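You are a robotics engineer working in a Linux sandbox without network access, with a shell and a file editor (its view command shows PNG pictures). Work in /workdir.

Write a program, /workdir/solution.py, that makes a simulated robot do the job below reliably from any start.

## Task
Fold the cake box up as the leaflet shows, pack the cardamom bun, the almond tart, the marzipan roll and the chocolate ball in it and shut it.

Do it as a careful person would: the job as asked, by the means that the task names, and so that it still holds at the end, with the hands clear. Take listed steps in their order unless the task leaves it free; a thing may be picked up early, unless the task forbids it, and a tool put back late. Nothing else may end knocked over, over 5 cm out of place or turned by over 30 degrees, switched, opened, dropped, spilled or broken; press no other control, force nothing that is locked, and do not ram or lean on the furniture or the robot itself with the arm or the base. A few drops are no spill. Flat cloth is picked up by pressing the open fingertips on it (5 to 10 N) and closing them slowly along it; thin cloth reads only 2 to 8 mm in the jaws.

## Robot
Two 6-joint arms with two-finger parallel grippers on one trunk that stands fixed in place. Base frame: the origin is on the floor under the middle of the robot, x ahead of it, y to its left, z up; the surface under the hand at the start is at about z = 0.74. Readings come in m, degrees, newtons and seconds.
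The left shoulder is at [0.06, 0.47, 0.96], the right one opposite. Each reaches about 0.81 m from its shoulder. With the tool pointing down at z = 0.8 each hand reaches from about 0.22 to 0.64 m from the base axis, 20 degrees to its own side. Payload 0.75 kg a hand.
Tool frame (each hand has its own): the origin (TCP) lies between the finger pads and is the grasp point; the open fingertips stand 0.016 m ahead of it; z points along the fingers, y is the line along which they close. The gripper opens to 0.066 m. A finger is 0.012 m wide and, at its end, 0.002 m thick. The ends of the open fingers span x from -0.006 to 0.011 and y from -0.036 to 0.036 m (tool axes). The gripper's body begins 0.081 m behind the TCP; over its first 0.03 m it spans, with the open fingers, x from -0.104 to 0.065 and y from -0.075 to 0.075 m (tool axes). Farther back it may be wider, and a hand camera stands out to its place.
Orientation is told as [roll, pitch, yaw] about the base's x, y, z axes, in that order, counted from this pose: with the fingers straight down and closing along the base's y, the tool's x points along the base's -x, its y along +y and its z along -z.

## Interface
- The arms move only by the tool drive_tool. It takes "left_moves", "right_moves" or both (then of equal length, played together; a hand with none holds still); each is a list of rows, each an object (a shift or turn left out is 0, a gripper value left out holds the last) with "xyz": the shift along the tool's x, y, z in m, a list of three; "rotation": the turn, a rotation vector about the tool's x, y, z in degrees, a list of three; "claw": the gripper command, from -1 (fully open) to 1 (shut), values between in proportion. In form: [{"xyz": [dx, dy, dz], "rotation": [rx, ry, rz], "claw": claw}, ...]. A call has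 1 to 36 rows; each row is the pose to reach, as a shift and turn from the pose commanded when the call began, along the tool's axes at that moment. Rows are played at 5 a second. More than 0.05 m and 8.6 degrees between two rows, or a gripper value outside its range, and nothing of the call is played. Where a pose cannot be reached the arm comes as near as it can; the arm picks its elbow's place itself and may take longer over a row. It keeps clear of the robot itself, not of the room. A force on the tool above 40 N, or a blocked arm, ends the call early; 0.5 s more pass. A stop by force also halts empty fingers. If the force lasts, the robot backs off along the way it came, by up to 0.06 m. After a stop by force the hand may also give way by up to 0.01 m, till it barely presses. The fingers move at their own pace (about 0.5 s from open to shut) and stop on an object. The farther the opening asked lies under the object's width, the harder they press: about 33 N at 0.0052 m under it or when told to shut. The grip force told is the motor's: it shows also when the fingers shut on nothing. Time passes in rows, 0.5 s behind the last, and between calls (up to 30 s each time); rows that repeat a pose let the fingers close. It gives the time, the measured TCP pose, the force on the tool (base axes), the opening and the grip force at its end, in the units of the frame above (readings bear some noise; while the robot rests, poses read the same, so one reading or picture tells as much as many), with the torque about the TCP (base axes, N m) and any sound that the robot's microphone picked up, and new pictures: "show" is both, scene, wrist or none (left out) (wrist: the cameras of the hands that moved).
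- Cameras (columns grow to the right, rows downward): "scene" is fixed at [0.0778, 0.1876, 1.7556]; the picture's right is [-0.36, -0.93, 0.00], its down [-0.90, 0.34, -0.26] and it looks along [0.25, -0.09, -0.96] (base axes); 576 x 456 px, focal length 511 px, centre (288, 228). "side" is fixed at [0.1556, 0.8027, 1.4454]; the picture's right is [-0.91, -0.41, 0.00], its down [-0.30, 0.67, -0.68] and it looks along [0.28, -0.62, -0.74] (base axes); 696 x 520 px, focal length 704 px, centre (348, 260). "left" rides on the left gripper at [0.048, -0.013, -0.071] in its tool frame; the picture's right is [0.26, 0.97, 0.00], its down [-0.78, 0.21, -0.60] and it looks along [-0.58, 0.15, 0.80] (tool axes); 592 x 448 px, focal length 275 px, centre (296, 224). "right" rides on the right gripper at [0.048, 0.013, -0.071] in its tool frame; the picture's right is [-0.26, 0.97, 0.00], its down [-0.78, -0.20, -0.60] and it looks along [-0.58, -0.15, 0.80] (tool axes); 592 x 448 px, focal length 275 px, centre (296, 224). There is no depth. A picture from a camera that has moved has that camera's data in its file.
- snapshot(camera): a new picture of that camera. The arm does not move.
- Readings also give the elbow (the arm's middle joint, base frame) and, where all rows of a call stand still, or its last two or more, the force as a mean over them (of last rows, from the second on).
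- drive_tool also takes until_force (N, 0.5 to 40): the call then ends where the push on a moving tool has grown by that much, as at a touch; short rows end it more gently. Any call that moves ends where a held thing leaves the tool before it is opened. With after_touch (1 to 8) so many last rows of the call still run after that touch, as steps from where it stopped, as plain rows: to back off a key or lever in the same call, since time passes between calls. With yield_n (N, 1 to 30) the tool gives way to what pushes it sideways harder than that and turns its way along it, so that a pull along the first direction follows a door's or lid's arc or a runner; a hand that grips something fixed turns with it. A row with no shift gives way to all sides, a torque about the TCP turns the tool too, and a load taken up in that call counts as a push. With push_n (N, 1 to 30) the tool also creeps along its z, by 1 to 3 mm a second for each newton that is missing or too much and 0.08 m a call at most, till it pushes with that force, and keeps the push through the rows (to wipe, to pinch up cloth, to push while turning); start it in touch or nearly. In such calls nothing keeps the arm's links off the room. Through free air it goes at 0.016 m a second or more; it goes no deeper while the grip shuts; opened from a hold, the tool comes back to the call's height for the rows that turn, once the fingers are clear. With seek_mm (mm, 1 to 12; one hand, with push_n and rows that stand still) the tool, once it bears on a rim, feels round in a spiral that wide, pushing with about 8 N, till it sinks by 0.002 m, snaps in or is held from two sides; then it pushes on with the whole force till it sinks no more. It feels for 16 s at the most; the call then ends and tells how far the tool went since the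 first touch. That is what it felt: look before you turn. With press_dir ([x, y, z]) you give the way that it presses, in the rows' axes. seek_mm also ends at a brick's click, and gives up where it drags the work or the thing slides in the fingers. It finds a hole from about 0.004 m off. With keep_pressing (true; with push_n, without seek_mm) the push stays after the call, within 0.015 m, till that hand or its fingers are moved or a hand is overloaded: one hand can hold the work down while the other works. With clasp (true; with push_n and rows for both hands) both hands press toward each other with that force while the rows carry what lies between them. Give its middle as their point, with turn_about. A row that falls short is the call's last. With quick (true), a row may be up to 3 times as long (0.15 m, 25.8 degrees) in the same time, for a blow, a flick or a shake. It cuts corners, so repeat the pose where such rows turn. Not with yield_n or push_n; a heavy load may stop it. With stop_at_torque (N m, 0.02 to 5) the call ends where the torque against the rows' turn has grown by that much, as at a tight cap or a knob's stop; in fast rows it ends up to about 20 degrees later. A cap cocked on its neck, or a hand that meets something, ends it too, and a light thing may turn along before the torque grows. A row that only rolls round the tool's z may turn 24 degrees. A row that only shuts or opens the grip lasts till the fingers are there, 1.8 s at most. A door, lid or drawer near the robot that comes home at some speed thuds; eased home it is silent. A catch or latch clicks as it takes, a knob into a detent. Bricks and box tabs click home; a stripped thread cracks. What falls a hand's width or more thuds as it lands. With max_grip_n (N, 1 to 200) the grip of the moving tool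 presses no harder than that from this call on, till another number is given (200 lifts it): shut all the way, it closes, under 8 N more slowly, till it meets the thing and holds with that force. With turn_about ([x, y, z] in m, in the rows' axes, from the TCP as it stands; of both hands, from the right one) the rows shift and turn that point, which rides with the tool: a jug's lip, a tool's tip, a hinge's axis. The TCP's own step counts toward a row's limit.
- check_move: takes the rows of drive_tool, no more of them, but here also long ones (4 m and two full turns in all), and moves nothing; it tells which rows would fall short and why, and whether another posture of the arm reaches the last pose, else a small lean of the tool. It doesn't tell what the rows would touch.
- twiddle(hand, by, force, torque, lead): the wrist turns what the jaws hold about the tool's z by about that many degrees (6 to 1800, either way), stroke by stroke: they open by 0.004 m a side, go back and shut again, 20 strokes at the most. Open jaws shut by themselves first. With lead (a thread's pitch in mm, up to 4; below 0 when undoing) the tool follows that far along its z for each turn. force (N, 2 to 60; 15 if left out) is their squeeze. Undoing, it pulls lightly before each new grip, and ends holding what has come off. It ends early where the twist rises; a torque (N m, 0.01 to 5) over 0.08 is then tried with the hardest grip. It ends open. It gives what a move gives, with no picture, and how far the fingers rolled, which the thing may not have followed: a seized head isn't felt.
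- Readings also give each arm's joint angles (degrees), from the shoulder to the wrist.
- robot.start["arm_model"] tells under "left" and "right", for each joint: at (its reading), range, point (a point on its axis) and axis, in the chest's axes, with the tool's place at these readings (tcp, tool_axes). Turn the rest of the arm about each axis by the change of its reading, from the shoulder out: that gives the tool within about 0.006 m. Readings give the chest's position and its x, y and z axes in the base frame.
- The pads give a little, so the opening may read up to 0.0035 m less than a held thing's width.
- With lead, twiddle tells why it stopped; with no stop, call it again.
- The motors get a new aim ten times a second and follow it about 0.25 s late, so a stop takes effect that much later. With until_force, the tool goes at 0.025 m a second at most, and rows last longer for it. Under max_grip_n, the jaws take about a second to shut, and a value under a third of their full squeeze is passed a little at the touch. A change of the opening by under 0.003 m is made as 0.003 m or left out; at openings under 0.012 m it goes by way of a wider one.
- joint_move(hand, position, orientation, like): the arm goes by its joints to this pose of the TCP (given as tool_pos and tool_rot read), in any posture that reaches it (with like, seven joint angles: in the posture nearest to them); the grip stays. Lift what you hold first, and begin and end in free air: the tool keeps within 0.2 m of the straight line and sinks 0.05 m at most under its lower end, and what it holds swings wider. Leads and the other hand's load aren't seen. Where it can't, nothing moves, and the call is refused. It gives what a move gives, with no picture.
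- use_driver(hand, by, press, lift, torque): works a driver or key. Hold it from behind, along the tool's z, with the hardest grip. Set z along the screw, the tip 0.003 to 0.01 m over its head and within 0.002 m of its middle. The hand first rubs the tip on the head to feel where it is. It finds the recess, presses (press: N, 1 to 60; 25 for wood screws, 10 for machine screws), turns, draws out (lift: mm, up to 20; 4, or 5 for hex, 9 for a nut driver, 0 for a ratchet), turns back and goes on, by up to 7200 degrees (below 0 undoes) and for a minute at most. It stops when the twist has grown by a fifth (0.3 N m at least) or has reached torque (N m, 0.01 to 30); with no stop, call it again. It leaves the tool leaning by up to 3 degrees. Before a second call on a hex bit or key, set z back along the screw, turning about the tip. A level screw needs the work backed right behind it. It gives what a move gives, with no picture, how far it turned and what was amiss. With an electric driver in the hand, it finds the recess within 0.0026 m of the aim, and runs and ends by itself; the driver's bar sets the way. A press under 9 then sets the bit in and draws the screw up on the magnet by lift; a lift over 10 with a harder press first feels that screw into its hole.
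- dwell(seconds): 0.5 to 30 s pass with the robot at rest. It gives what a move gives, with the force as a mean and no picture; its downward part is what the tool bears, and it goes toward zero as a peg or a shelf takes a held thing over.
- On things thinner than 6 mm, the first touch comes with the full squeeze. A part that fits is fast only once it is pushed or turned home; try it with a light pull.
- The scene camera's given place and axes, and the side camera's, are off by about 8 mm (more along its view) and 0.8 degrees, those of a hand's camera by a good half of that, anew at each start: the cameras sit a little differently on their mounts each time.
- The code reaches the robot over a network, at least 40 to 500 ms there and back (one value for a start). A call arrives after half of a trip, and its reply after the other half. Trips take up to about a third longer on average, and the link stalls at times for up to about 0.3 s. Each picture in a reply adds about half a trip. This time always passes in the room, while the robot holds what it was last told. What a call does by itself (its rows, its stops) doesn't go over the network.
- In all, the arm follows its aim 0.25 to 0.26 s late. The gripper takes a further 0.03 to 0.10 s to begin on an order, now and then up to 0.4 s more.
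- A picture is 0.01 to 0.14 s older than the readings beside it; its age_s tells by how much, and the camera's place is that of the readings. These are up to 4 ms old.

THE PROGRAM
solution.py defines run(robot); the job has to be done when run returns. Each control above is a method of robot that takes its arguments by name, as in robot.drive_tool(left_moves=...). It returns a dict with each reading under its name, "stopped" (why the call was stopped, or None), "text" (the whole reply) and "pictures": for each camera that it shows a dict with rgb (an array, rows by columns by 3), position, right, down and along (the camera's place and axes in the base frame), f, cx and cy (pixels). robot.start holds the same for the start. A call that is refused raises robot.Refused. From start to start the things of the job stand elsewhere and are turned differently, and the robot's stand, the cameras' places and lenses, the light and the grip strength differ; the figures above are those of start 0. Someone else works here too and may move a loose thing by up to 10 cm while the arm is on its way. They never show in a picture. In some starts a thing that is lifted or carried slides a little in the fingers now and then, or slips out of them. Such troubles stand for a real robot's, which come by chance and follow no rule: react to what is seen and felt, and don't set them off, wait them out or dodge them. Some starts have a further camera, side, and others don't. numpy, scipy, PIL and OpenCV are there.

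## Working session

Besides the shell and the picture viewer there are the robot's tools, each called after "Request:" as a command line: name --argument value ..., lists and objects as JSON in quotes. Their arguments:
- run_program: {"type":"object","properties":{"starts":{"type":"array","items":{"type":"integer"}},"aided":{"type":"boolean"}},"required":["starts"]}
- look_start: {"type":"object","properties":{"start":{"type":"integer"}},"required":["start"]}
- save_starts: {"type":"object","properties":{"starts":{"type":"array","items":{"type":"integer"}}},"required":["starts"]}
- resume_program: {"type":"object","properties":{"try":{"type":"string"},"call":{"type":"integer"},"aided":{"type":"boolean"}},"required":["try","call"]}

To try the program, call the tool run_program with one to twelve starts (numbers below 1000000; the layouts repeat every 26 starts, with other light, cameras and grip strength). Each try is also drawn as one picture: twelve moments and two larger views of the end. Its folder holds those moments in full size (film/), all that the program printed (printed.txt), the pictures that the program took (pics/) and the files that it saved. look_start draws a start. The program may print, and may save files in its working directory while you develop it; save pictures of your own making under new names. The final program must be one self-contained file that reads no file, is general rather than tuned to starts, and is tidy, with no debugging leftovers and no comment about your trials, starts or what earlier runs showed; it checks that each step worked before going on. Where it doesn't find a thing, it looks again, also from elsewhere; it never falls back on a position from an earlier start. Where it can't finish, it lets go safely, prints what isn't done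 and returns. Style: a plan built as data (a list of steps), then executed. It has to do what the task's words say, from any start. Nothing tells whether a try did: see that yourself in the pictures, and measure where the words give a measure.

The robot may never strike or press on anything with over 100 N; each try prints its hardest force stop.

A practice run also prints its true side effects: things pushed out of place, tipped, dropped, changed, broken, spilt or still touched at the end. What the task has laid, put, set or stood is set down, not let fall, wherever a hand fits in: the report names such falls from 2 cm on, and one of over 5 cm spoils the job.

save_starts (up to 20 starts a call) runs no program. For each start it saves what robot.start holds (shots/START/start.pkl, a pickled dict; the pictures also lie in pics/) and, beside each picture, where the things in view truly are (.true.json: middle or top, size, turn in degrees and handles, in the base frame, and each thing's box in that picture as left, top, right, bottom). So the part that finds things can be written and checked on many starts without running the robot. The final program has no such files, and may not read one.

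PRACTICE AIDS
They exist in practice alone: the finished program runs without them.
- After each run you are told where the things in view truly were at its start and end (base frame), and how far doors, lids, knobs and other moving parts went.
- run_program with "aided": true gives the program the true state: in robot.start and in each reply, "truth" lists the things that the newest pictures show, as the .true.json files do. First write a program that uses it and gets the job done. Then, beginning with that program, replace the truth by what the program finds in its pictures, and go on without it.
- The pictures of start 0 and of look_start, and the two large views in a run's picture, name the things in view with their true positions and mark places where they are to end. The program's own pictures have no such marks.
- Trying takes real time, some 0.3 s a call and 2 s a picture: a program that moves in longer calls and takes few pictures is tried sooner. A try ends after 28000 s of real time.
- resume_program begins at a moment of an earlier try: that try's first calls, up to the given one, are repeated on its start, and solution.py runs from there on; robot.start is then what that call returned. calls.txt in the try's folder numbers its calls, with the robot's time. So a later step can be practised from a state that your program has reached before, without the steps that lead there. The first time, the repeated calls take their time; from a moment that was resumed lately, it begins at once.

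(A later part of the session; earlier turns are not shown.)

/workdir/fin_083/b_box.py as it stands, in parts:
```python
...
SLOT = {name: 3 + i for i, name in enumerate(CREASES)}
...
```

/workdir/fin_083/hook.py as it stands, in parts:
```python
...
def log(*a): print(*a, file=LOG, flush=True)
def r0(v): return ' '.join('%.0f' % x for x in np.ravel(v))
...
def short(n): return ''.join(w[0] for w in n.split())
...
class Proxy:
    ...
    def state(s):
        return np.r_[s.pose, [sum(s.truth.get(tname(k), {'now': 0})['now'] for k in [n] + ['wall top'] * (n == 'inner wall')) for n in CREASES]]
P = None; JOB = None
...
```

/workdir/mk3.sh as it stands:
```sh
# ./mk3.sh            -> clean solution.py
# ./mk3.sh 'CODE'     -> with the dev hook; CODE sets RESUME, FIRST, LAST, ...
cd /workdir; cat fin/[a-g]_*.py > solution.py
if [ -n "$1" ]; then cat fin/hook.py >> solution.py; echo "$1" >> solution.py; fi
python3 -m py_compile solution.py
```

```bash
cd /workdir && cat fin/g_pack.py
```

```text
# ------------------------------------------------------------------------------------- the lid

def on_lid(wall, lid, along, inside=0):
    """The place on the lid so far along it and off its inner face, as seen from the back wall's hinge."""
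    return 53.4 * polar(wall) + along * polar(wall + lid) + inside * polar(wall + lid + 90) + (0, 1.5)


def lid_angles(job):
    return [job.angle(name) for name in ('back wall', 'lid', 'flap')]


def loosen_lid(job, wall, lid):
    job.loose = [{'back wall': wall, 'lid': lid}, {'flap': (30, 96)}]


def back_ears(job):
    return min(job.angle(f'{side} back ear') for side in SIDES)


def flatten_ears(job, spot):
    """Fold the back ears flat to the sides once more: the rising back wall jams under an ear that sticks out."""
    place(job, spot)
    job.park('left')
    job.hold_down('right', (0, -70, 58), 90, 35, 180, 12, JAWS)
    for name, sx in (('left back ear', -1), ('right back ear', 1)):
        if job.angle(name) < 85:
            way = [job.aim((sx * (91.4 - 40 * sin(angle)), 73.3 + 40 * cos(angle), 36), -90, 15, 90, 0)
                   for angle in np.linspace(job.angle(name) - 32, 153, 9)]
            job.travel('left', raised(way[0], 0.04))
            job.loose.append({name: (60, 108)})
            job.move('left', way[:1], hold=1, free=True)
            job.move('left', way, speed=12, hold=10)
            job.move('left', [way[-3], way[-5], raised(way[-5], 0.045)], speed=15)
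    job.lift('right')
    job.look(lambda: job.aim((0, 120, 130), 0, 0, 0, JAWS))


def hoist_lid(job):
    """Pull the lid up by its flap, taut, so that the back wall's crease gives and the lid's stays straight."""
    hinge, (wall, lid, flap) = Hinge(job, 'back wall'), lid_angles(job)

    def holding(wall, lid, flap, claw=0, pull=0, above=0):
        place = on_lid(wall, lid, 143) + (20 + above) * polar(wall + lid + flap)
        return hinge.aim(place, wall + lid + flap - 90, claw, pull * polar(wall + lid + 15))

    loosen_lid(job, (0, 40), (-3, 24))
    job.travel('left', holding(wall, lid, flap, 34, above=70))
    job.move('left', [holding(wall, lid, flap, 34)], speed=15, hold=1, free=True)
    job.move('left', [holding(wall, lid, flap)], hold=5)
    if job.arms['left'].width < 0.6:
        raise Moved('the fingers missed the flap')
    job.move('left', [holding(max(a, wall), 8, np.interp(a, (0, 50), (flap, 45)), pull=min(5, a / 3))
                      for a in (6, 12, 20, 30)], speed=15, hold=2)
    job.move('left', [holding(a, 8, f, pull=5) for a, f in ((42, 45), (52, 43), (62, 40))], speed=15, hold=5)
    job.move('left', [holding(45, 7, 45, pull=2), holding(24, 3, flap), holding(24, 3, flap, 36),
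                      holding(24, 3, flap, 36), holding(24, 3, flap, 36, above=50)], speed=15, hold=1)
    job.expect({'back wall': 22})
    job.survey()


def push_lid_up(job):
    """Push the back wall upright from behind the lid's far end, and let it spring back."""
    hinge, (wall, lid, _) = Hinge(job, 'back wall'), lid_angles(job)
    edge = on_lid(wall, lid, 143)

    def behind(wall, lid, force=0):
        return hinge.aim(on_lid(wall, lid, 127, -4), -50, 0, force * polar(wall + lid + 70))

    loosen_lid(job, (9, 60), (-3, 24))
    job.travel('left', hinge.aim(edge + (45, 30), -50, 0))
    job.move('left', [hinge.aim(edge + (16, -26), -50)], hold=1, free=True)
    job.move('left', [behind(a, lid + 4, 1.5) for a in np.linspace(wall - 3, 65, 5)], speed=20, hold=1)
    job.move('left', [behind(a, 12, 2) for a in (75, 85, 94)], speed=15, hold=15)
    job.move('left', [behind(a, 6) for a in (80, 65, 50, 38)] + [hinge.aim(on_lid(38, 6, 127, -4) + (40, 0), -50)],
             hold=1)
    job.expect({'back wall': 42})
    job.survey()


def raise_lid(job, spot):
    """Break the back wall's crease while the box is empty and the right hand can hold its floor."""
    place(job, spot)
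    job.park('left')
    job.hold_down('right', (-35, 20, 3), 90, 22, 90, 18)
    if job.angle('back wall') < 14:
        hoist_lid(job)
    if job.angle('back wall') >= 14 and job.arms['right'].aim.force.any():
        push_lid_up(job)
    job.lift('right', 0.1)


def on_wall(job, lean, push, down=2):
    """The open left hand astride the lid's hinge: one finger behind the back wall, the other over the lid."""
    return Hinge(job, 'back wall').aim((2.2, 45.5), -lean, JAWS, (-push, -down), JAWS / 2)


def tip_lid_over(job):
    """The left hand stands the back wall up and tips the lid forward, while the right keeps the box in place."""
    hinge, (wall, lid, _) = Hinge(job, 'back wall'), lid_angles(job)

    def stop(y=-82, z=40, push=0):
        return job.aim((0, y, z), 90, 45, 180, JAWS)._replace(force=job.vector(0, push))

    def under_lid(wall, bend, along, force=0, gap=0):
        bend = min(lid, 12) + bend
        push = force * polar(wall + bend + 90) + (0, -1.5 * (force > 1))
        return hinge.aim(on_lid(wall, bend, along, -3.5 - gap), -68, JAWS, push, -JAWS / 2)

    job.travel('right', stop(-112, 90))
    job.glance('right')
    job.move('right', [stop(-92)], hold=1, free=True)
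    job.move('right', [stop()], speed=5, hold=1)
    loosen_lid(job, (30, 96), (-3, 96))
    start = under_lid(wall, 0, 75, gap=10)
    job.travel('left', start._replace(place=start.place + job.vector(0, 0.085, 0.01)))
    job.move('left', [start], speed=20, hold=1, free=True)
    for way, push, speed in (([under_lid(wall + 3, 0, 75, 1), under_lid(68, 4, 70, 1.5)], 0, 10),
                             ([under_lid(80, 7, 64, 2), under_lid(90, 10, 58, 2.5)], 1, 10),
                             ([on_wall(job, 64, 4.5, 1.5)], 3.5, 6), ([on_wall(job, 46, 4.5)], 3.5, 25),
                             ([on_wall(job, 30, 4.5)], 3.5, 25), ([on_wall(job, 30, 0.5)], 0, 25)):
        if not job.rig.move({'left': way, 'right': [stop(push=push)]}, speed, 2.5 if speed > 10 else 5, hold=2):
            raise Failed('the lid sticks')
    job.move('right', [stop(-115, 45), stop(-150, 110)], speed=15)


def lid_rise(job):
    """The lid's slope, as the left hand astride its hinge feels it."""
    inner, outer = (job.local(job.arms['left'].finger(sign)) for sign in (-1, 1))
    return heading((outer[1] - inner[1] - 2.5, inner[2] - 54))


def tucked(job):
    """Whether the flap hangs more steeply than it could outside the front wall."""
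    wall, lid, flap = lid_angles(job)
    steepest = heading(on_lid(wall, lid, 143) - (-154.3, 56)) + 180
    return wall + lid > 161 and wall + lid + flap > steepest + 8


def shut(job, level=178.5):
    wall, lid, _ = lid_angles(job)
    return wall > 83 and wall + lid > level


def tuck_flap(job):
    """The right hand's upper finger folds the flap in until its lower one meets the front wall. The left
    hand bears against that and lowers the lid. True if the flap has gone in."""
    hinge, lean = Hinge(job, 'back wall'), 30

    def fingers(place, push=0, above=42, ahead=17.5):
        """The upper fingertip is at a place, so far above and ahead of the lower one."""
        width = np.hypot(ahead, above)
        return hinge.aim(place, heading((ahead, above)), width, (push, 0), width / 2)

    def lower(rise, push, aim):
        nonlocal lean
        for _ in range(4):
            lean = np.clip(lean + 0.9 * (rise - lid_rise(job)), rise - 8, 36)
            hold = on_wall(job, lean, max(0.5, push - 0.7))
            hold = hold._replace(place=hold.place - shift)
            job.rig.move({'left': [hold], 'right': [aim]}, speed=5, swing=2.5, hold=1)
            if lid_rise(job) < rise + 2:
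                return
        raise Failed('the lid does not go down')

    shift, flap = np.zeros(3), job.angle('flap')
    lower(25, 0, fingers((-205, 150)))
    shift = job.vector(0, job.local(job.arms['left'].finger(1))[1] - 78.8) / 1000
    job.box[:2] += 1000 * shift[:2]
    lid = 90 - lid_rise(job)
    hanging = 90 + lid + flap
    touch = on_lid(90, lid, 143) + 27 * polar(hanging) + 2 * polar(hanging - 90)
    job.move('right', [fingers(touch + 16 * polar(hanging - 90))], speed=15, hold=1, free=True)
    job.move('right', [fingers(touch)], speed=8)
    lower(24, 2, fingers((-145, 92), 2))
    for rise, height, ahead in ((24, 90, 17.5), (19, 78, 15.5), (13, 65, 12.5)):
        lower(rise, 4.5, fingers((ahead - 155.5, height), 4.5, min(42, height - 42), ahead))
    lower(12, 0, fingers((-148, 67), 0, 23, 12.5))
    job.move('right', [fingers((-185, 85), 0, 40), fingers((-205, 130))], speed=15, hold=1)
    job.expect({'back wall': 89, 'lid': 91 - lid_rise(job), 'flap': 100})
    pictures = [job.rig.picture('right'), job.rig.picture('scene')]
    job.box = fit_box(pictures, job.box, [{'lid': (69, 90), 'flap': (30, 111)}]).state
    return tucked(job)


def press_lid(job):
    """Press the lid's front edge home, take the left hand away and let the creases settle."""
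    def over(z, down=0):
        return job.aim((0, -52, z), 90, 45, 90, 0)._replace(force=-down * UP)

    job.travel('right', over(115))
    job.move('right', [over(85), over(55, 8)], speed=6, hold=5)
    away = raised(job.arms['left'].aim, 0)
    if away.place[2] < TABLE + 0.1:
        job.ease('left', [away._replace(place=away.place + job.vector(0, y, z))
                          for y, z in ((0.015, 0.004), (0.08, 0.12))], speed=20, hold=1)
    job.rig.dwell(15)
    job.ease('right', [over(58), over(100), job.aim((0, -120, 170), 90, 45, 90)], speed=8, hold=1)
    job.rig.dwell(5)


def shut_lid(job, spot):
    if tucked(job):
        job.park('left')
    else:
        place(job, spot)
        tip_lid_over(job)
        if not any(tuck_flap(job) for _ in range(3)):
            raise Failed('the flap does not go in')
    press_lid(job)
    job.expect({'back wall': 88, 'lid': 92, 'flap': 88})
    job.loose = [{'back wall': (30, 96), 'lid': (30, 99)}, {'flap': (30, 96)}]
    job.survey()


# ------------------------------------------------------------------------------------ the cakes

FOOT = TABLE + 0.004


def overlook(job, place, height):
    """A picture from the right hand's camera, held straight over a place."""
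    for lean, spin in product((20, 28, 36), (150, 180, 120)):
        axes = leaning(spin - 90, lean, spin + 180)
        aim = Aim(place + height * UP + axes @ (TIP - mount('right', np.zeros(6))[0]), axes, JAWS)
        if job.arms['right'].reaches(aim):
            job.travel('right', aim)
            return job.rig.picture('right')
    raise Unreachable('the right hand cannot look there')


def locate_cake(job, cake):
    """Look for a cake over the tray, then wherever the scene camera suggests, then all round."""
    if job.tray is None:
        job.park('right')
        scene = job.rig.picture('scene')
        seen = [find_cake(scene, each, np.array([0.42, -0.22, FOOT]), 220) for each in CAKES.values()]
        job.tray = np.median([sighting.place for sighting in seen], 0)
    places = [job.tray, job.at(0, -110, 4), job.at(0, -20, 4), job.tray + [0.09, 0, 0], job.tray - [0.09, 0, 0],
              job.tray - [0, 0.12, 0]]
    for place in places:
        with suppress(Unreachable):
            seen = find_cake(overlook(job, place, 0.27), cake, place, 170)
            if seen.match > 0.38:
                return seen
    raise Failed('it is nowhere to be seen')


def in_box(job, place):
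    x, y, _ = job.local(place)
    return abs(x) < 78 and abs(y) < 60


def grasp(cake, foot, lean, spin):
    """The Aim at which the pads lie on both sides of a cake's widest part."""
    ahead = (cake.girth - 6) * np.tan(np.radians(lean))
    return Aim(foot + np.r_[ahead * polar(spin - 90), 6] / 1000, leaning(spin - 90, lean, spin))


def pack(job, name, spot):
    """Take a cake gently from the tray and set it down in its slot."""
    cake, arm = CAKES[name], job.arms['right']
    place(job, spot)
    job.park('left')
    seen = locate_cake(job, cake)
    if in_box(job, seen.place):
        job.packed.add(name)
        return
    at_rest = np.linalg.norm(seen.place - job.sighted.get(name, 0)) < 0.004
    job.sighted[name] = seen.place

    def put(lean):
        return grasp(cake, job.at(*cake.slot[:2], 3.5), lean, cake.slot[2] + job.box[2])

    lean = next((lean for lean in range(20, 36, 3) if arm.reaches(put(lean), raised(put(lean), 0.075))), 36)
    length, width = 2 * half_sizes(cake)
    goal, gape = arm.joints(put(lean)), max(40, width + 10)
    spins = seen.yaw + np.array([90, 270]) if length > width else np.arange(0, 360, 15)
    spins = [spin for spin in spins if arm.reaches(grasp(cake, seen.place, lean, spin))]
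    if not spins:
        raise Failed('it lies out of reach')
    spin = min(spins, key=lambda s: np.abs(arm.joints(grasp(cake, seen.place, lean, s)) - goal)[3:].sum())
    take = grasp(cake, seen.place, lean, spin)._replace(claw=gape)
    job.travel('right', raised(take, 0.045))
    close_up = find_cake(job.rig.picture('right'), cake, seen.place, 24)
    along, aside, _ = (close_up.place - seen.place) @ take.axes
    if close_up.match > 0.3 and abs(aside) < 0.006 and abs(along) < 0.012:
        take = take._replace(place=take.place + 0.5 * aside * take.axes[:, 1])
    elif not at_rest:
        raise Failed('it has been moved')
    job.make_sure()
    job.move('right', [raised(take, 0.022)], speed=12, hold=1, free=True)
    job.move('right', [take], speed=7, hold=1, free=True)

    def holds():
        return 0.6 * width < arm.width < width + 4

    def set_down(aim):
        job.move('right', [raised(aim, 0.015)], speed=12, hold=1, free=True)
        job.move('right', [aim], speed=5, hold=1)
        job.move('right', [aim._replace(claw=gape)], hold=3)
        back = aim._replace(place=aim.place - 0.02 * aim.axes[:, 2])
        job.move('right', [back, raised(back, 0.085)], speed=15, hold=1, grip=200)

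    def bring(aims, **how):
        job.move('right', aims, **how)
        if not holds():
            raise Failed('it slipped from the fingers')

    def level(end):
        way = job.rig.arc('right', arm.aim, end)
        return [aim._replace(place=on) for aim, on in zip(way, ramp(arm.aim.place, end.place, len(way)))]

    gate = put(lean)._replace(place=put(lean).place - job.vector(0, cake.slot[1] + 135) / 1000)
    take = take._replace(claw=None)
    bring([take._replace(claw=0)], hold=9, grip=3)
    try:
        bring([raised(take, 0.043)], speed=12)
        bring(level(raised(gate, 0.043)), speed=25)
        bring([raised(gate, 0.072), raised(put(lean), 0.072)], speed=22, hold=1, free=True)
    except Failed:
        if holds():
            job.move('right', level(raised(take, arm.aim.place[2] - take.place[2])), speed=22)
            set_down(take)
        raise
    set_down(put(lean))
    seen = find_cake(job.rig.picture('right'), cake, job.at(*cake.slot[:2], 3), 45)
    if seen.match > 0.25 and in_box(job, seen.place):
        job.packed.add(name)


# ------------------------------------------------------------------------------------- the plan

SIDE_RIGHT = Spot((370, 180, 2), (285, 140, -12), (390, 240, 16), [(150, 0)])
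LID_EDGES = Spot((372, 150, 5), (338, 125, 0), (398, 205, 12))
SIDE_LEFT = Spot((418, 210, 0), (402, 186, -10), (440, 250, 5))
EARS_LEFT = Spot((390, 220, 0), (362, 181, -7), (420, 250, 7))
EARS_RIGHT = Spot((360, 220, 0), (311, 181, -7), (385, 245, 7), [(155, -60), (155, 60)])
WEDGING = Spot((360, 215, 0), (335, 121, -7), (385, 237, 7), [(0, -200)])
PACKING = Spot((335, 110, -5), (311, 91, -10), (354, 128, 0))
FILLED = Spot((335, 110, -5), (303, 80, -15), (362, 135, 5))

# act(job, *details) is tried until done(job) holds. If it never does, the job goes on only if enough(job) holds.
Step = namedtuple('Step', 'what act details done enough tries', defaults=(None, 4))


def stays(name, least):
    return lambda job: job.angle(name) >= least


def crease(name, goal, least, spot, most=None):
    return Step(f'fold the {name} up', bend, (name, goal, spot, most), stays(name, goal), stays(name, least), 3)


def ear(side, end, goal, spot):
    name = f'{side} {end} ear'
    return Step(f'turn the {name} in', turn_in_ear, (side, end, goal, spot), stays(name, goal), stays(name, 55), 2)


def packing(name):
    return Step(f'pack the {name}', pack, (name, FILLED), lambda job: name in job.packed, tries=7)


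PLAN = [
    Step('find the blank', calibrate, (), lambda job: job.room is not None),
    crease('right side', 58, 50, SIDE_RIGHT),
    crease('right wing', 88, 80, LID_EDGES),
    crease('flap', 53, 40, LID_EDGES, most=98),
    crease('left side', 58, 50, SIDE_LEFT),
    crease('left wing', 88, 80, SIDE_LEFT),
    crease('inner wall', 7, 6, SIDE_LEFT),
    crease('left side', 86, 78, EARS_LEFT),
    ear('left', 'back', 66, EARS_LEFT),
    ear('left', 'front', 76, EARS_LEFT),
    crease('right side', 86, 78, EARS_RIGHT),
    ear('right', 'back', 66, EARS_RIGHT),
    ear('right', 'front', 76, EARS_RIGHT),
    Step('lift the front wall', wedge_front, (WEDGING,), stays('front wall', 25)),
    Step('roll the inner wall over and click it home', lock_front, (PACKING,), locked, rolled, 5),
    Step('set the back ears square', flatten_ears, (PACKING,), lambda job: back_ears(job) >= 83,
         lambda job: back_ears(job) >= 70, 2),
    Step('raise the back wall and lid', raise_lid, (PACKING,), stays('back wall', 33), stays('back wall', 20)),
    *map(packing, CAKES),
    Step('shut the lid', shut_lid, (FILLED,), shut, partial(shut, level=175))]


def carry_out(job, step):
    """Try a step until it is done; tells why it isn't, or None."""
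    def holds(check):
        return check and not job.loose and check(job)

    trouble = 'it did not stay'
    for _ in range(step.tries):
        if holds(step.done):
            return None
        try:
            step.act(job, *step.details)
        except Failed as failure:
            trouble = str(failure)
            job.let_go()
            with suppress(Failed):
                job.survey()
    return None if holds(step.done) or holds(step.enough) else trouble


def run(robot):
    job = Job(robot)
    for i, step in enumerate(PLAN):
        trouble = carry_out(job, step)
        if trouble:
            print(f'Could not {step.what}: {trouble}.')
            print('Not done:', '; '.join(left.what for left in PLAN[i:]))
            break
    else:
        print('The box is folded, packed and shut.')
    with suppress(Failed):
        job.park('left', 'right')
```

```bash
cd /workdir && cat > dev/x6.py <<'EOF'
COUNT=[0]
def seed(): return int(abs(P.start['left_tool_pos'][0])*1e4)
_pinch=pinch_up
def pinch_up(job,hinge,squeeze,top):
    COUNT[0]+=1; pull=5*((COUNT[0]+seed())%2)*(hinge.name!='inner wall'); before=P.state()[SLOT[hinge.name]]; pose=r0(job.box[:3])
    if hinge.name=='inner wall' and seed()%4==0: top=48
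    _pinch(job,hinge,squeeze,top,pull)
    log('PIN',short(hinge.name),'P' if pull else '-',squeeze,f'{before:.1f}=>{P.state()[SLOT[hinge.name]]:.1f}',pose,'top %.0f'%top)
_lr=lid_rise
def lid_rise(job):
    r=_lr(job); log('  RISE %.1f'%r); return r
UNTIL=2900
EOF
./mk3.sh "$(cat dev/x6.py)"; cp -r fin fin_084
```

```text
(no output)
```

Request:
run_program --starts '[182,185,190,191,194,195,196,198,200,203,204,206]' --aided true

```text
start 182: the program ran to its end; ended at 2321 s after 2452 calls; force stops 18, the hardest at 50 N; side effects: none; picture: runs/084_start182/film.png
truly, at the start (base frame, m): cake box middle [0.313, 0.167, 0.741], turned -15.0 degrees; cardamom bun middle [0.471, -0.09, 0.757], turned -157.0 degrees; cake box inside top [0.313, 0.169, 0.743], turned -15.0 degrees; almond tart middle [0.43, -0.207, 0.757], turned -73.0 degrees; marzipan roll middle [0.51, -0.175, 0.756], turned -62.0 degrees; chocolate ball middle [0.393, -0.12, 0.759], turned -157.0 degrees; cake tray middle [0.452, -0.149, 0.745], turned -157.0 degrees; cake box right side middle [0.427, 0.136, 0.741], turned to -0.0 degrees (shut 90.0, open 0.0); cake box back wall middle [0.34, 0.267, 0.741], turned to -0.0 degrees (shut 90.0, open 0.0); cake box right back ear middle [0.453, 0.235, 0.741], turned to 0.0 degrees (shut 90.0, open 0.0); cake box right front ear middle [0.4, 0.037, 0.741], turned to -0.0 degrees (shut 90.0, open 0.0); cake box front wall middle [0.286, 0.068, 0.741], turned to -0.0 degrees (shut 90.0, open 0.0); cake box wall top middle [0.278, 0.039, 0.741], turned to -0.0 degrees (shut 90.0, open 0.0); cake box left side middle [0.199, 0.198, 0.741], turned to -0.0 degrees (shut 90.0, open 0.0); cake box lid middle [0.365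, 0.362, 0.741], turned to 0.0 degrees (shut 90.0, open 0.0); cake box right lid wing middle [0.47, 0.337, 0.741], turned to 0.0 degrees (shut 90.0, open 0.0)
truly, at the end (base frame, m): cake box middle [0.337, 0.116, 0.741], turned -6.0 degrees; cardamom bun middle [0.359, 0.146, 0.756], turned -137.0 degrees; cake box inside top [0.337, 0.118, 0.743], turned -6.0 degrees; almond tart middle [0.31, 0.104, 0.756], turned -100.0 degrees; marzipan roll middle [0.387, 0.098, 0.755], turned -121.0 degrees; chocolate ball middle [0.294, 0.161, 0.758], turned -173.0 degrees; cake box left back ear middle [0.282, 0.195, 0.768], turned to 90.4 degrees (shut 90.0, open 0.0); cake box back wall middle [0.345, 0.193, 0.768], turned to 87.8 degrees (shut 90.0, open 0.0); cake box right back ear middle [0.406, 0.182, 0.768], turned to 90.3 degrees (shut 90.0, open 0.0); cake tray middle [0.459, -0.159, 0.745], turned -162.0 degrees; cake box lid middle [0.337, 0.123, 0.791], turned to 94.8 degrees (shut 90.0, open 0.0); cake box left lid wing middle [0.251, 0.129, 0.771], turned to 91.3 degrees (shut 90.0, open 0.0); cake box left side middle [0.246, 0.125, 0.768], turned to 89.8 degrees (shut 90.0, open 0.0); cake box right lid wing middle [0.423, 0.112, 0.771], turned to 93.0 degrees (shut 90.0, open 0.0); cake box right side middle [0.428, 0.107, 0.768], turned to 89.9 degrees (shut 90.0, open 0.0); cake box leaflet middle [0.651, 0.287, 0.873], turned -87.0 degrees
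truly, parts that move: cake box right side turns from 90 (shut) to 0 (open) degrees: -0 at the start, -0 to 149.3 on the way, 89.9 at the end; cake box back wall turns from 90 (shut) to 0 (open) degrees: -0 at the start, -1.4 to 91.1 on the way, 87.8 at the end; cake box right back ear turns from 90 (shut) to 0 (open) degrees: 0 at the start, -38.2 to 170.1 on the way, 90.3 at the end; cake box right front ear turns from 90 (shut) to 0 (open) degrees: -0 at the start, -38.2 to 145.4 on the way, 89.6 at the end; cake box front wall turns from 90 (shut) to 0 (open) degrees: -0 at the start, -0.1 to 90.7 on the way, 89.5 at the end; cake box wall top turns from 90 (shut) to 0 (open) degrees: -0 at the start, -0.5 to 97.2 on the way, 89.9 at the end; cake box left side turns from 90 (shut) to 0 (open) degrees: -0 at the start, -0 to 146.7 on the way, 89.8 at the end; cake box lid turns from 90 (shut) to 0 (open) degrees: 0 at the start, -0.1 to 94.8 on the way, 94.8 at the end
The box is folded, packed and shut.

start 185: the program ran to its end; ended at 2107 s after 2195 calls; force stops 18, the hardest at 58 N; side effects: none; picture: runs/084_start185/film.png
truly, at the start (base frame, m): cake box middle [0.373, 0.099, 0.741], turned -2.0 degrees; cardamom bun middle [0.399, -0.226, 0.757], turned -41.0 degrees; cake box inside top [0.373, 0.101, 0.743], turned -2.0 degrees; almond tart middle [0.521, -0.211, 0.757], turned 43.0 degrees; marzipan roll middle [0.457, -0.154, 0.756], turned 54.0 degrees; chocolate ball middle [0.459, -0.283, 0.759], turned -41.0 degrees; cake tray middle [0.46, -0.217, 0.745], turned -41.0 degrees; cake box left side middle [0.255, 0.103, 0.741], turned to -0.0 degrees (shut 90.0, open 0.0); cake box front wall middle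 [0.37, -0.004, 0.741], turned to -0.0 degrees (shut 90.0, open 0.0); cake box wall top middle [0.369, -0.034, 0.741], turned to -0.0 degrees (shut 90.0, open 0.0); cake box left front ear middle [0.252, 0.0, 0.741], turned to -0.0 degrees (shut 90.0, open 0.0); cake box back wall middle [0.376, 0.203, 0.741], turned to -0.0 degrees (shut 90.0, open 0.0); cake box inner wall middle [0.368, -0.063, 0.741], turned to -0.0 degrees (shut 90.0, open 0.0); cake box left back ear middle [0.258, 0.205, 0.741], turned to 0.0 degrees (shut 90.0, open 0.0); cake box right side middle [0.491, 0.096, 0.741], turned to -0.0 degrees (shut 90.0, open 0.0); cake box right front ear middle [0.488, -0.007, 0.741], turned to -0.0 degrees (shut 90.0, open 0.0)
truly, at the end (base frame, m): cake box middle [0.339, 0.117, 0.741], turned -5.0 degrees; cardamom bun middle [0.362, 0.149, 0.756], turned 60.0 degrees; cake box inside top [0.339, 0.119, 0.743], turned -5.0 degrees; almond tart middle [0.315, 0.109, 0.756], turned 77.0 degrees; marzipan roll middle [0.387, 0.099, 0.755], turned 60.0 degrees; chocolate ball middle [0.296, 0.162, 0.758], turned -36.0 degrees; cake box left back ear middle [0.282, 0.194, 0.768], turned to 92.6 degrees (shut 90.0, open 0.0); cake box back wall middle [0.345, 0.195, 0.768], turned to 88.3 degrees (shut 90.0, open 0.0); cake tray middle [0.46, -0.217, 0.745], turned -41.0 degrees; cake box right back ear middle [0.406, 0.183, 0.768], turned to 94.5 degrees (shut 90.0, open 0.0); cake box lid middle [0.339, 0.124, 0.791], turned to 94.1 degrees (shut 90.0, open 0.0); cake box left lid wing middle [0.252, 0.129, 0.771], turned to 90.3 degrees (shut 90.0, open 0.0); cake box left side middle [0.247, 0.125, 0.768], turned to 89.8 degrees (shut 90.0, open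 0.0); cake box right lid wing middle [0.426, 0.115, 0.771], turned to 90.1 degrees (shut 90.0, open 0.0); cake box right side middle [0.43, 0.11, 0.768], turned to 89.8 degrees (shut 90.0, open 0.0); cake box wall top middle [0.333, 0.044, 0.795], turned to 82.3 degrees (shut 90.0, open 0.0)
truly, parts that move: cake box left side turns from 90 (shut) to 0 (open) degrees: -0 at the start, -0 to 145.9 on the way, 89.8 at the end; cake box front wall turns from 90 (shut) to 0 (open) degrees: -0 at the start, -0.2 to 90.6 on the way, 89.6 at the end; cake box wall top turns from 90 (shut) to 0 (open) degrees: -0 at the start, -0.1 to 97.4 on the way, 82.3 at the end; cake box left front ear turns from 90 (shut) to 0 (open) degrees: -0 at the start, -26.8 to 147.4 on the way, 89.6 at the end; cake box back wall turns from 90 (shut) to 0 (open) degrees: -0 at the start, -1.1 to 91 on the way, 88.3 at the end; cake box inner wall turns from 90 (shut) to 0 (open) degrees: -0 at the start, -0.2 to 109.3 on the way, 98 at the end; cake box left back ear turns from 90 (shut) to 0 (open) degrees: 0 at the start, -26.8 to 168 on the way, 92.6 at the end; cake box right side turns from 90 (shut) to 0 (open) degrees: -0 at the start, -0 to 153.3 on the way, 89.8 at the end
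The box is folded, packed and shut.

start 190: the program ran to its end; ended at 2479 s after 2616 calls; force stops 18, the hardest at 48 N; side effects: none; picture: runs/084_start190/film.png
truly, at the start (base frame, m): cake box middle [0.25, 0.158, 0.741], turned 34.0 degrees; cardamom bun middle [0.334, -0.184, 0.757], turned -96.0 degrees; cake box inside top [0.249, 0.159, 0.743], turned 34.0 degrees; almond tart middle [0.417, -0.276, 0.757], turned -12.0 degrees; marzipan roll middle [0.427, -0.19, 0.756], turned -1.0 degrees; chocolate ball middle [0.323, -0.267, 0.759], turned -96.0 degrees; cake tray middle [0.377, -0.229, 0.745], turned -96.0 degrees; cake box front wall middle [0.307, 0.072, 0.741], turned to -0.0 degrees (shut 90.0, open 0.0); cake box wall top middle [0.324, 0.047, 0.741], turned to -0.0 degrees (shut 90.0, open 0.0); cake box inner wall middle [0.341, 0.023, 0.741], turned to -0.0 degrees (shut 90.0, open 0.0); cake box left front ear middle [0.209, 0.007, 0.741], turned to -0.0 degrees (shut 90.0, open 0.0); cake box left side middle [0.152, 0.092, 0.741], turned to 0.0 degrees (shut 90.0, open 0.0); cake box right front ear middle [0.405, 0.138, 0.741], turned to -0.0 degrees (shut 90.0, open 0.0); cake box right side middle [0.348, 0.224, 0.741], turned to -0.0 degrees (shut 90.0, open 0.0); cake box back wall middle [0.192, 0.243, 0.741], turned to -0.0 degrees (shut 90.0, open 0.0); cake box left back ear middle [0.095, 0.177, 0.741], turned to 0.0 degrees (shut 90.0, open 0.0)
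truly, at the end (base frame, m): cake box middle [0.343, 0.114, 0.741], turned -5.0 degrees; cardamom bun middle [0.367, 0.144, 0.756], turned -14.0 degrees; cake box inside top [0.344, 0.116, 0.743], turned -5.0 degrees; almond tart middle [0.318, 0.096, 0.756], turned -103.0 degrees; marzipan roll middle [0.39, 0.093, 0.755], turned 59.0 degrees; chocolate ball middle [0.299, 0.159, 0.758], turned -121.0 degrees; cake tray middle [0.377, -0.229, 0.745], turned -96.0 degrees; cake box left back ear middle [0.288, 0.193, 0.768], turned to 89.9 degrees (shut 90.0, open 0.0); cake box back wall middle [0.351, 0.192, 0.768], turned to 87.8 degrees (shut 90.0, open 0.0); cake box right back ear middle [0.412, 0.181, 0.768], turned to 90.2 degrees (shut 90.0, open 0.0); cake box lid middle [0.344, 0.121, 0.791], turned to 94.8 degrees (shut 90.0, open 0.0); cake box left side middle [0.252, 0.123, 0.768], turned to 89.8 degrees (shut 90.0, open 0.0); cake box right lid wing middle [0.43, 0.111, 0.771], turned to 91.6 degrees (shut 90.0, open 0.0); cake box right side middle [0.435, 0.106, 0.768], turned to 89.8 degrees (shut 90.0, open 0.0); cake box wall top middle [0.337, 0.041, 0.795], turned to 90.4 degrees (shut 90.0, open 0.0); cake box left front ear middle [0.275, 0.047, 0.768], turned to 89.6 degrees (shut 90.0, open 0.0)
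truly, parts that move: cake box front wall turns from 90 (shut) to 0 (open) degrees: -0 at the start, -0.1 to 92.3 on the way, 89.5 at the end; cake box wall top turns from 90 (shut) to 0 (open) degrees: -0 at the start, -0.1 to 96.7 on the way, 90.4 at the end; cake box inner wall turns from 90 (shut) to 0 (open) degrees: -0 at the start, -0.3 to 109.8 on the way, 89.9 at the end; cake box left front ear turns from 90 (shut) to 0 (open) degrees: -0 at the start, -35.9 to 149.5 on the way, 89.6 at the end; cake box left side turns from 90 (shut) to 0 (open) degrees: 0 at the start, 0 to 148.5 on the way, 89.8 at the end; cake box right front ear turns from 90 (shut) to 0 (open) degrees: -0 at the start, -50.3 to 143.5 on the way, 89.6 at the end; cake box right side turns from 90 (shut) to 0 (open) degrees: -0 at the start, -0 to 152.5 on the way, 89.8 at the end; cake box back wall turns from 90 (shut) to 0 (open) degrees: -0 at the start, -1.3 to 91 on the way, 87.8 at the end
Could not shut the lid: it did not stay.
Not done: shut the lid

start 191: the program ran to its end; ended at 2170 s after 2015 calls; force stops 18, the hardest at 53 N; side effects: cake tray is still touched; cake bun is still touched; cake roll is still touched; picture: runs/084_start191/film.png
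truly, at the start (base frame, m): cake box middle [0.248, 0.113, 0.741], turned 30.0 degrees; cardamom bun middle [0.299, -0.331, 0.757], turned 22.0 degrees; cake box inside top [0.247, 0.114, 0.743], turned 30.0 degrees; almond tart middle [0.341, -0.214, 0.757], turned 106.0 degrees; marzipan roll middle [0.26, -0.246, 0.756], turned 117.0 degrees; chocolate ball middle [0.377, -0.302, 0.759], turned 22.0 degrees; cake box front wall middle [0.299, 0.023, 0.741], turned to -0.0 degrees (shut 90.0, open 0.0); cake box wall top middle [0.314, -0.003, 0.741], turned to -0.0 degrees (shut 90.0, open 0.0); cake box inner wall middle [0.329, -0.028, 0.741], turned to -0.0 degrees (shut 90.0, open 0.0); cake tray middle [0.318, -0.272, 0.745], turned 22.0 degrees; cake box left front ear middle [0.197, -0.035, 0.741], turned to -0.0 degrees (shut 90.0, open 0.0); cake box right front ear middle [0.402, 0.083, 0.741], turned to -0.0 degrees (shut 90.0, open 0.0); cake box left side middle [0.146, 0.054, 0.741], turned to 0.0 degrees (shut 90.0, open 0.0); cake box right side middle [0.351, 0.172, 0.741], turned to -0.0 degrees (shut 90.0, open 0.0); cake box leaflet middle [0.59, 0.03, 0.873], turned -93.0 degrees; cake box back wall middle [0.197, 0.203, 0.741], turned to -0.0 degrees (shut 90.0, open 0.0)
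truly, at the end (base frame, m): cake box middle [0.339, 0.119, 0.741], turned -6.0 degrees; cardamom bun middle [0.269, -0.304, 0.757], turned 36.0 degrees; cake box inside top [0.339, 0.12, 0.743], turned -6.0 degrees; almond tart middle [0.337, -0.209, 0.757], turned 104.0 degrees; marzipan roll middle [0.249, -0.227, 0.756], turned 111.0 degrees; chocolate ball middle [0.371, -0.298, 0.759], turned 21.0 degrees; cake tray middle [0.313, -0.266, 0.745], turned 20.0 degrees; cake box lid flap middle [0.361, 0.328, 0.9], turned to 59.1 degrees (shut 90.0, open 0.0); cake box left lid wing middle [0.268, 0.281, 0.844], turned to 88.5 degrees (shut 90.0, open 0.0); cake box lid middle [0.356, 0.284, 0.828], turned to 5.1 degrees (shut 90.0, open 0.0); cake box right lid wing middle [0.44, 0.263, 0.844], turned to 92.5 degrees (shut 90.0, open 0.0); cake box back wall middle [0.349, 0.215, 0.759], turned to 40.8 degrees (shut 90.0, open 0.0); cake box left back ear middle [0.284, 0.195, 0.768], turned to 95.1 degrees (shut 90.0, open 0.0); cake box front wall middle [0.331, 0.042, 0.768], turned to 89.6 degrees (shut 90.0, open 0.0); cake box wall top middle [0.331, 0.045, 0.795], turned to 80.0 degrees (shut 90.0, open 0.0); cake box left front ear middle [0.269, 0.052, 0.768], turned to 89.6 degrees (shut 90.0, open 0.0)
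truly, parts that move: cake box front wall turns from 90 (shut) to 0 (open) degrees: -0 at the start, -0.4 to 90.6 on the way, 89.6 at the end; cake box wall top turns from 90 (shut) to 0 (open) degrees: -0 at the start, -0.1 to 97.1 on the way, 80 at the end; cake box inner wall turns from 90 (shut) to 0 (open) degrees: -0 at the start, -0 to 110.1 on the way, 99.1 at the end; cake box left front ear turns from 90 (shut) to 0 (open) degrees: -0 at the start, -28.6 to 148.5 on the way, 89.6 at the end; cake box right front ear turns from 90 (shut) to 0 (open) degrees: -0 at the start, -46.7 to 145.5 on the way, 89.6 at the end; cake box left side turns from 90 (shut) to 0 (open) degrees: 0 at the start, 0 to 145.9 on the way, 89.8 at the end; cake box right side turns from 90 (shut) to 0 (open) degrees: -0 at the start, -0 to 151.6 on the way, 89.9 at the end; cake box back wall turns from 90 (shut) to 0 (open) degrees: -0 at the start, -0.5 to 90.6 on the way, 40.8 at the end
Could not pack the cardamom bun: it is nowhere to be seen.
Not done: pack the cardamom bun; pack the almond tart; pack the marzipan roll; pack the chocolate ball; shut the lid

start 194: the program ran to its end; ended at 2645 s after 2247 calls; force stops 11, the hardest at 51 N; side effects: none; picture: runs/084_start194/film.png
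truly, at the start (base frame, m): cake box middle [0.292, 0.198, 0.741], turned 27.0 degrees; cardamom bun middle [0.425, -0.267, 0.757], turned 18.0 degrees; cake box inside top [0.291, 0.2, 0.743], turned 27.0 degrees; almond tart middle [0.476, -0.154, 0.757], turned 102.0 degrees; marzipan roll middle [0.394, -0.179, 0.756], turned 113.0 degrees; chocolate ball middle [0.505, -0.245, 0.759], turned 18.0 degrees; cake box front wall middle [0.339, 0.107, 0.741], turned to -0.0 degrees (shut 90.0, open 0.0); cake box wall top middle [0.353, 0.08, 0.741], turned to -0.0 degrees (shut 90.0, open 0.0); cake box inner wall middle [0.366, 0.054, 0.741], turned to -0.0 degrees (shut 90.0, open 0.0); cake box left front ear middle [0.234, 0.053, 0.741], turned to -0.0 degrees (shut 90.0, open 0.0); cake box right front ear middle [0.444, 0.161, 0.741], turned to -0.0 degrees (shut 90.0, open 0.0); cake box left side middle [0.187, 0.144, 0.741], turned to 0.0 degrees (shut 90.0, open 0.0); cake box right side middle [0.397, 0.253, 0.741], turned to -0.0 degrees (shut 90.0, open 0.0); cake box back wall middle [0.245, 0.29, 0.741], turned to -0.0 degrees (shut 90.0, open 0.0); cake box left back ear middle [0.14, 0.235, 0.741], turned to 0.0 degrees (shut 90.0, open 0.0); cake box right back ear middle [0.35, 0.344, 0.741], turned to 0.0 degrees (shut 90.0, open 0.0)
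truly, at the end (base frame, m): cake box middle [0.351, 0.098, 0.741], turned -4.0 degrees; cardamom bun middle [0.371, 0.128, 0.756], turned 120.0 degrees; cake box inside top [0.351, 0.1, 0.743], turned -4.0 degrees; almond tart middle [0.323, 0.081, 0.756], turned 83.0 degrees; marzipan roll middle [0.396, 0.076, 0.755], turned 62.0 degrees; chocolate ball middle [0.302, 0.143, 0.758], turned 84.0 degrees; cake tray middle [0.449, -0.21, 0.745], turned 18.0 degrees; cake box back wall middle [0.356, 0.175, 0.768], turned to 87.8 degrees (shut 90.0, open 0.0); cake box right back ear middle [0.418, 0.167, 0.768], turned to 90.0 degrees (shut 90.0, open 0.0); cake box lid middle [0.351, 0.105, 0.791], turned to 94.8 degrees (shut 90.0, open 0.0); cake box left side middle [0.26, 0.104, 0.768], turned to 89.9 degrees (shut 90.0, open 0.0); cake box right lid wing middle [0.436, 0.097, 0.771], turned to 95.8 degrees (shut 90.0, open 0.0); cake box right side middle [0.442, 0.092, 0.768], turned to 89.8 degrees (shut 90.0, open 0.0); cake box wall top middle [0.346, 0.025, 0.795], turned to 90.1 degrees (shut 90.0, open 0.0); cake box leaflet middle [0.644, 0.21, 0.873], turned -83.0 degrees; cake box front wall middle [0.346, 0.021, 0.768], turned to 89.5 degrees (shut 90.0, open 0.0)
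truly, parts that move: cake box front wall turns from 90 (shut) to 0 (open) degrees: -0 at the start, -0.1 to 90.5 on the way, 89.5 at the end; cake box wall top turns from 90 (shut) to 0 (open) degrees: -0 at the start, -0.1 to 97.1 on the way, 90.1 at the end; cake box inner wall turns from 90 (shut) to 0 (open) degrees: -0 at the start, -0 to 109.4 on the way, 89.3 at the end; cake box left front ear turns from 90 (shut) to 0 (open) degrees: -0 at the start, -42 to 148.1 on the way, 89.6 at the end; cake box right front ear turns from 90 (shut) to 0 (open) degrees: -0 at the start, -33.3 to 143.1 on the way, 89.6 at the end; cake box left side turns from 90 (shut) to 0 (open) degrees: 0 at the start, 0 to 152 on the way, 89.9 at the end; cake box right side turns from 90 (shut) to 0 (open) degrees: -0 at the start, -0 to 149.9 on the way, 89.8 at the end; cake box back wall turns from 90 (shut) to 0 (open) degrees: -0 at the start, -0.4 to 91 on the way, 87.8 at the end
Could not shut the lid: the flap does not go in.
Not done: shut the lid

start 195: the program ran to its end; ended at 2045 s after 1726 calls; force stops 14, the hardest at 51 N; side effects: none; picture: runs/084_start195/film.png
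truly, at the start (base frame, m): cake box middle [0.285, 0.204, 0.741], turned 21.0 degrees; cardamom bun middle [0.377, -0.101, 0.757], turned -104.0 degrees; cake box inside top [0.285, 0.206, 0.743], turned 21.0 degrees; almond tart middle [0.446, -0.203, 0.757], turned -20.0 degrees; marzipan roll middle [0.468, -0.12, 0.756], turned -9.0 degrees; chocolate ball middle [0.354, -0.18, 0.759], turned -104.0 degrees; cake tray middle [0.413, -0.151, 0.745], turned -104.0 degrees; cake box front wall middle [0.323, 0.108, 0.741], turned to -0.0 degrees (shut 90.0, open 0.0); cake box inner wall middle [0.344, 0.053, 0.741], turned to -0.0 degrees (shut 90.0, open 0.0); cake box wall top middle [0.334, 0.08, 0.741], turned to -0.0 degrees (shut 90.0, open 0.0); cake box right front ear middle [0.432, 0.152, 0.741], turned to -0.0 degrees (shut 90.0, open 0.0); cake box right side middle [0.395, 0.247, 0.741], turned to -0.0 degrees (shut 90.0, open 0.0); cake box left front ear middle [0.213, 0.066, 0.741], turned to -0.0 degrees (shut 90.0, open 0.0); cake box left side middle [0.175, 0.161, 0.741], turned to -0.0 degrees (shut 90.0, open 0.0); cake box back wall middle [0.248, 0.3, 0.741], turned to -0.0 degrees (shut 90.0, open 0.0); cake box right back ear middle [0.358, 0.343, 0.741], turned to 0.0 degrees (shut 90.0, open 0.0)
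truly, at the end (base frame, m): cake box middle [0.345, 0.116, 0.741], turned -5.0 degrees; cardamom bun middle [0.37, 0.145, 0.756], turned -29.0 degrees; cake box inside top [0.345, 0.118, 0.743], turned -5.0 degrees; almond tart middle [0.321, 0.104, 0.756], turned 75.0 degrees; marzipan roll middle [0.392, 0.094, 0.755], turned 59.0 degrees; chocolate ball middle [0.304, 0.159, 0.758], turned -125.0 degrees; cake box back wall middle [0.353, 0.193, 0.768], turned to 88.1 degrees (shut 90.0, open 0.0); cake tray middle [0.415, -0.158, 0.745], turned -102.0 degrees; cake box right back ear middle [0.414, 0.181, 0.768], turned to 93.3 degrees (shut 90.0, open 0.0); cake box lid middle [0.346, 0.123, 0.792], turned to 94.2 degrees (shut 90.0, open 0.0); cake box left side middle [0.254, 0.124, 0.768], turned to 89.8 degrees (shut 90.0, open 0.0); cake box right lid wing middle [0.431, 0.112, 0.771], turned to 95.2 degrees (shut 90.0, open 0.0); cake box right side middle [0.436, 0.107, 0.768], turned to 90.1 degrees (shut 90.0, open 0.0); cake box wall top middle [0.338, 0.043, 0.795], turned to 83.2 degrees (shut 90.0, open 0.0); cake box left front ear middle [0.276, 0.049, 0.768], turned to 89.6 degrees (shut 90.0, open 0.0); cake box lid flap middle [0.339, 0.05, 0.767], turned to 84.2 degrees (shut 90.0, open 0.0)
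truly, parts that move: cake box front wall turns from 90 (shut) to 0 (open) degrees: -0 at the start, -0.1 to 90.7 on the way, 89.6 at the end; cake box inner wall turns from 90 (shut) to 0 (open) degrees: -0 at the start, -0 to 109.3 on the way, 97.2 at the end; cake box wall top turns from 90 (shut) to 0 (open) degrees: -0 at the start, -0.1 to 97.9 on the way, 83.2 at the end; cake box right front ear turns from 90 (shut) to 0 (open) degrees: -0 at the start, -31.7 to 144.1 on the way, 89.6 at the end; cake box right side turns from 90 (shut) to 0 (open) degrees: -0 at the start, -0 to 147.8 on the way, 90.1 at the end; cake box left front ear turns from 90 (shut) to 0 (open) degrees: -0 at the start, -44.9 to 151.3 on the way, 89.6 at the end; cake box left side turns from 90 (shut) to 0 (open) degrees: -0 at the start, -0 to 150.9 on the way, 89.8 at the end; cake box back wall turns from 90 (shut) to 0 (open) degrees: -0 at the start, -0.9 to 91.1 on the way, 88.1 at the end
The box is folded, packed and shut.

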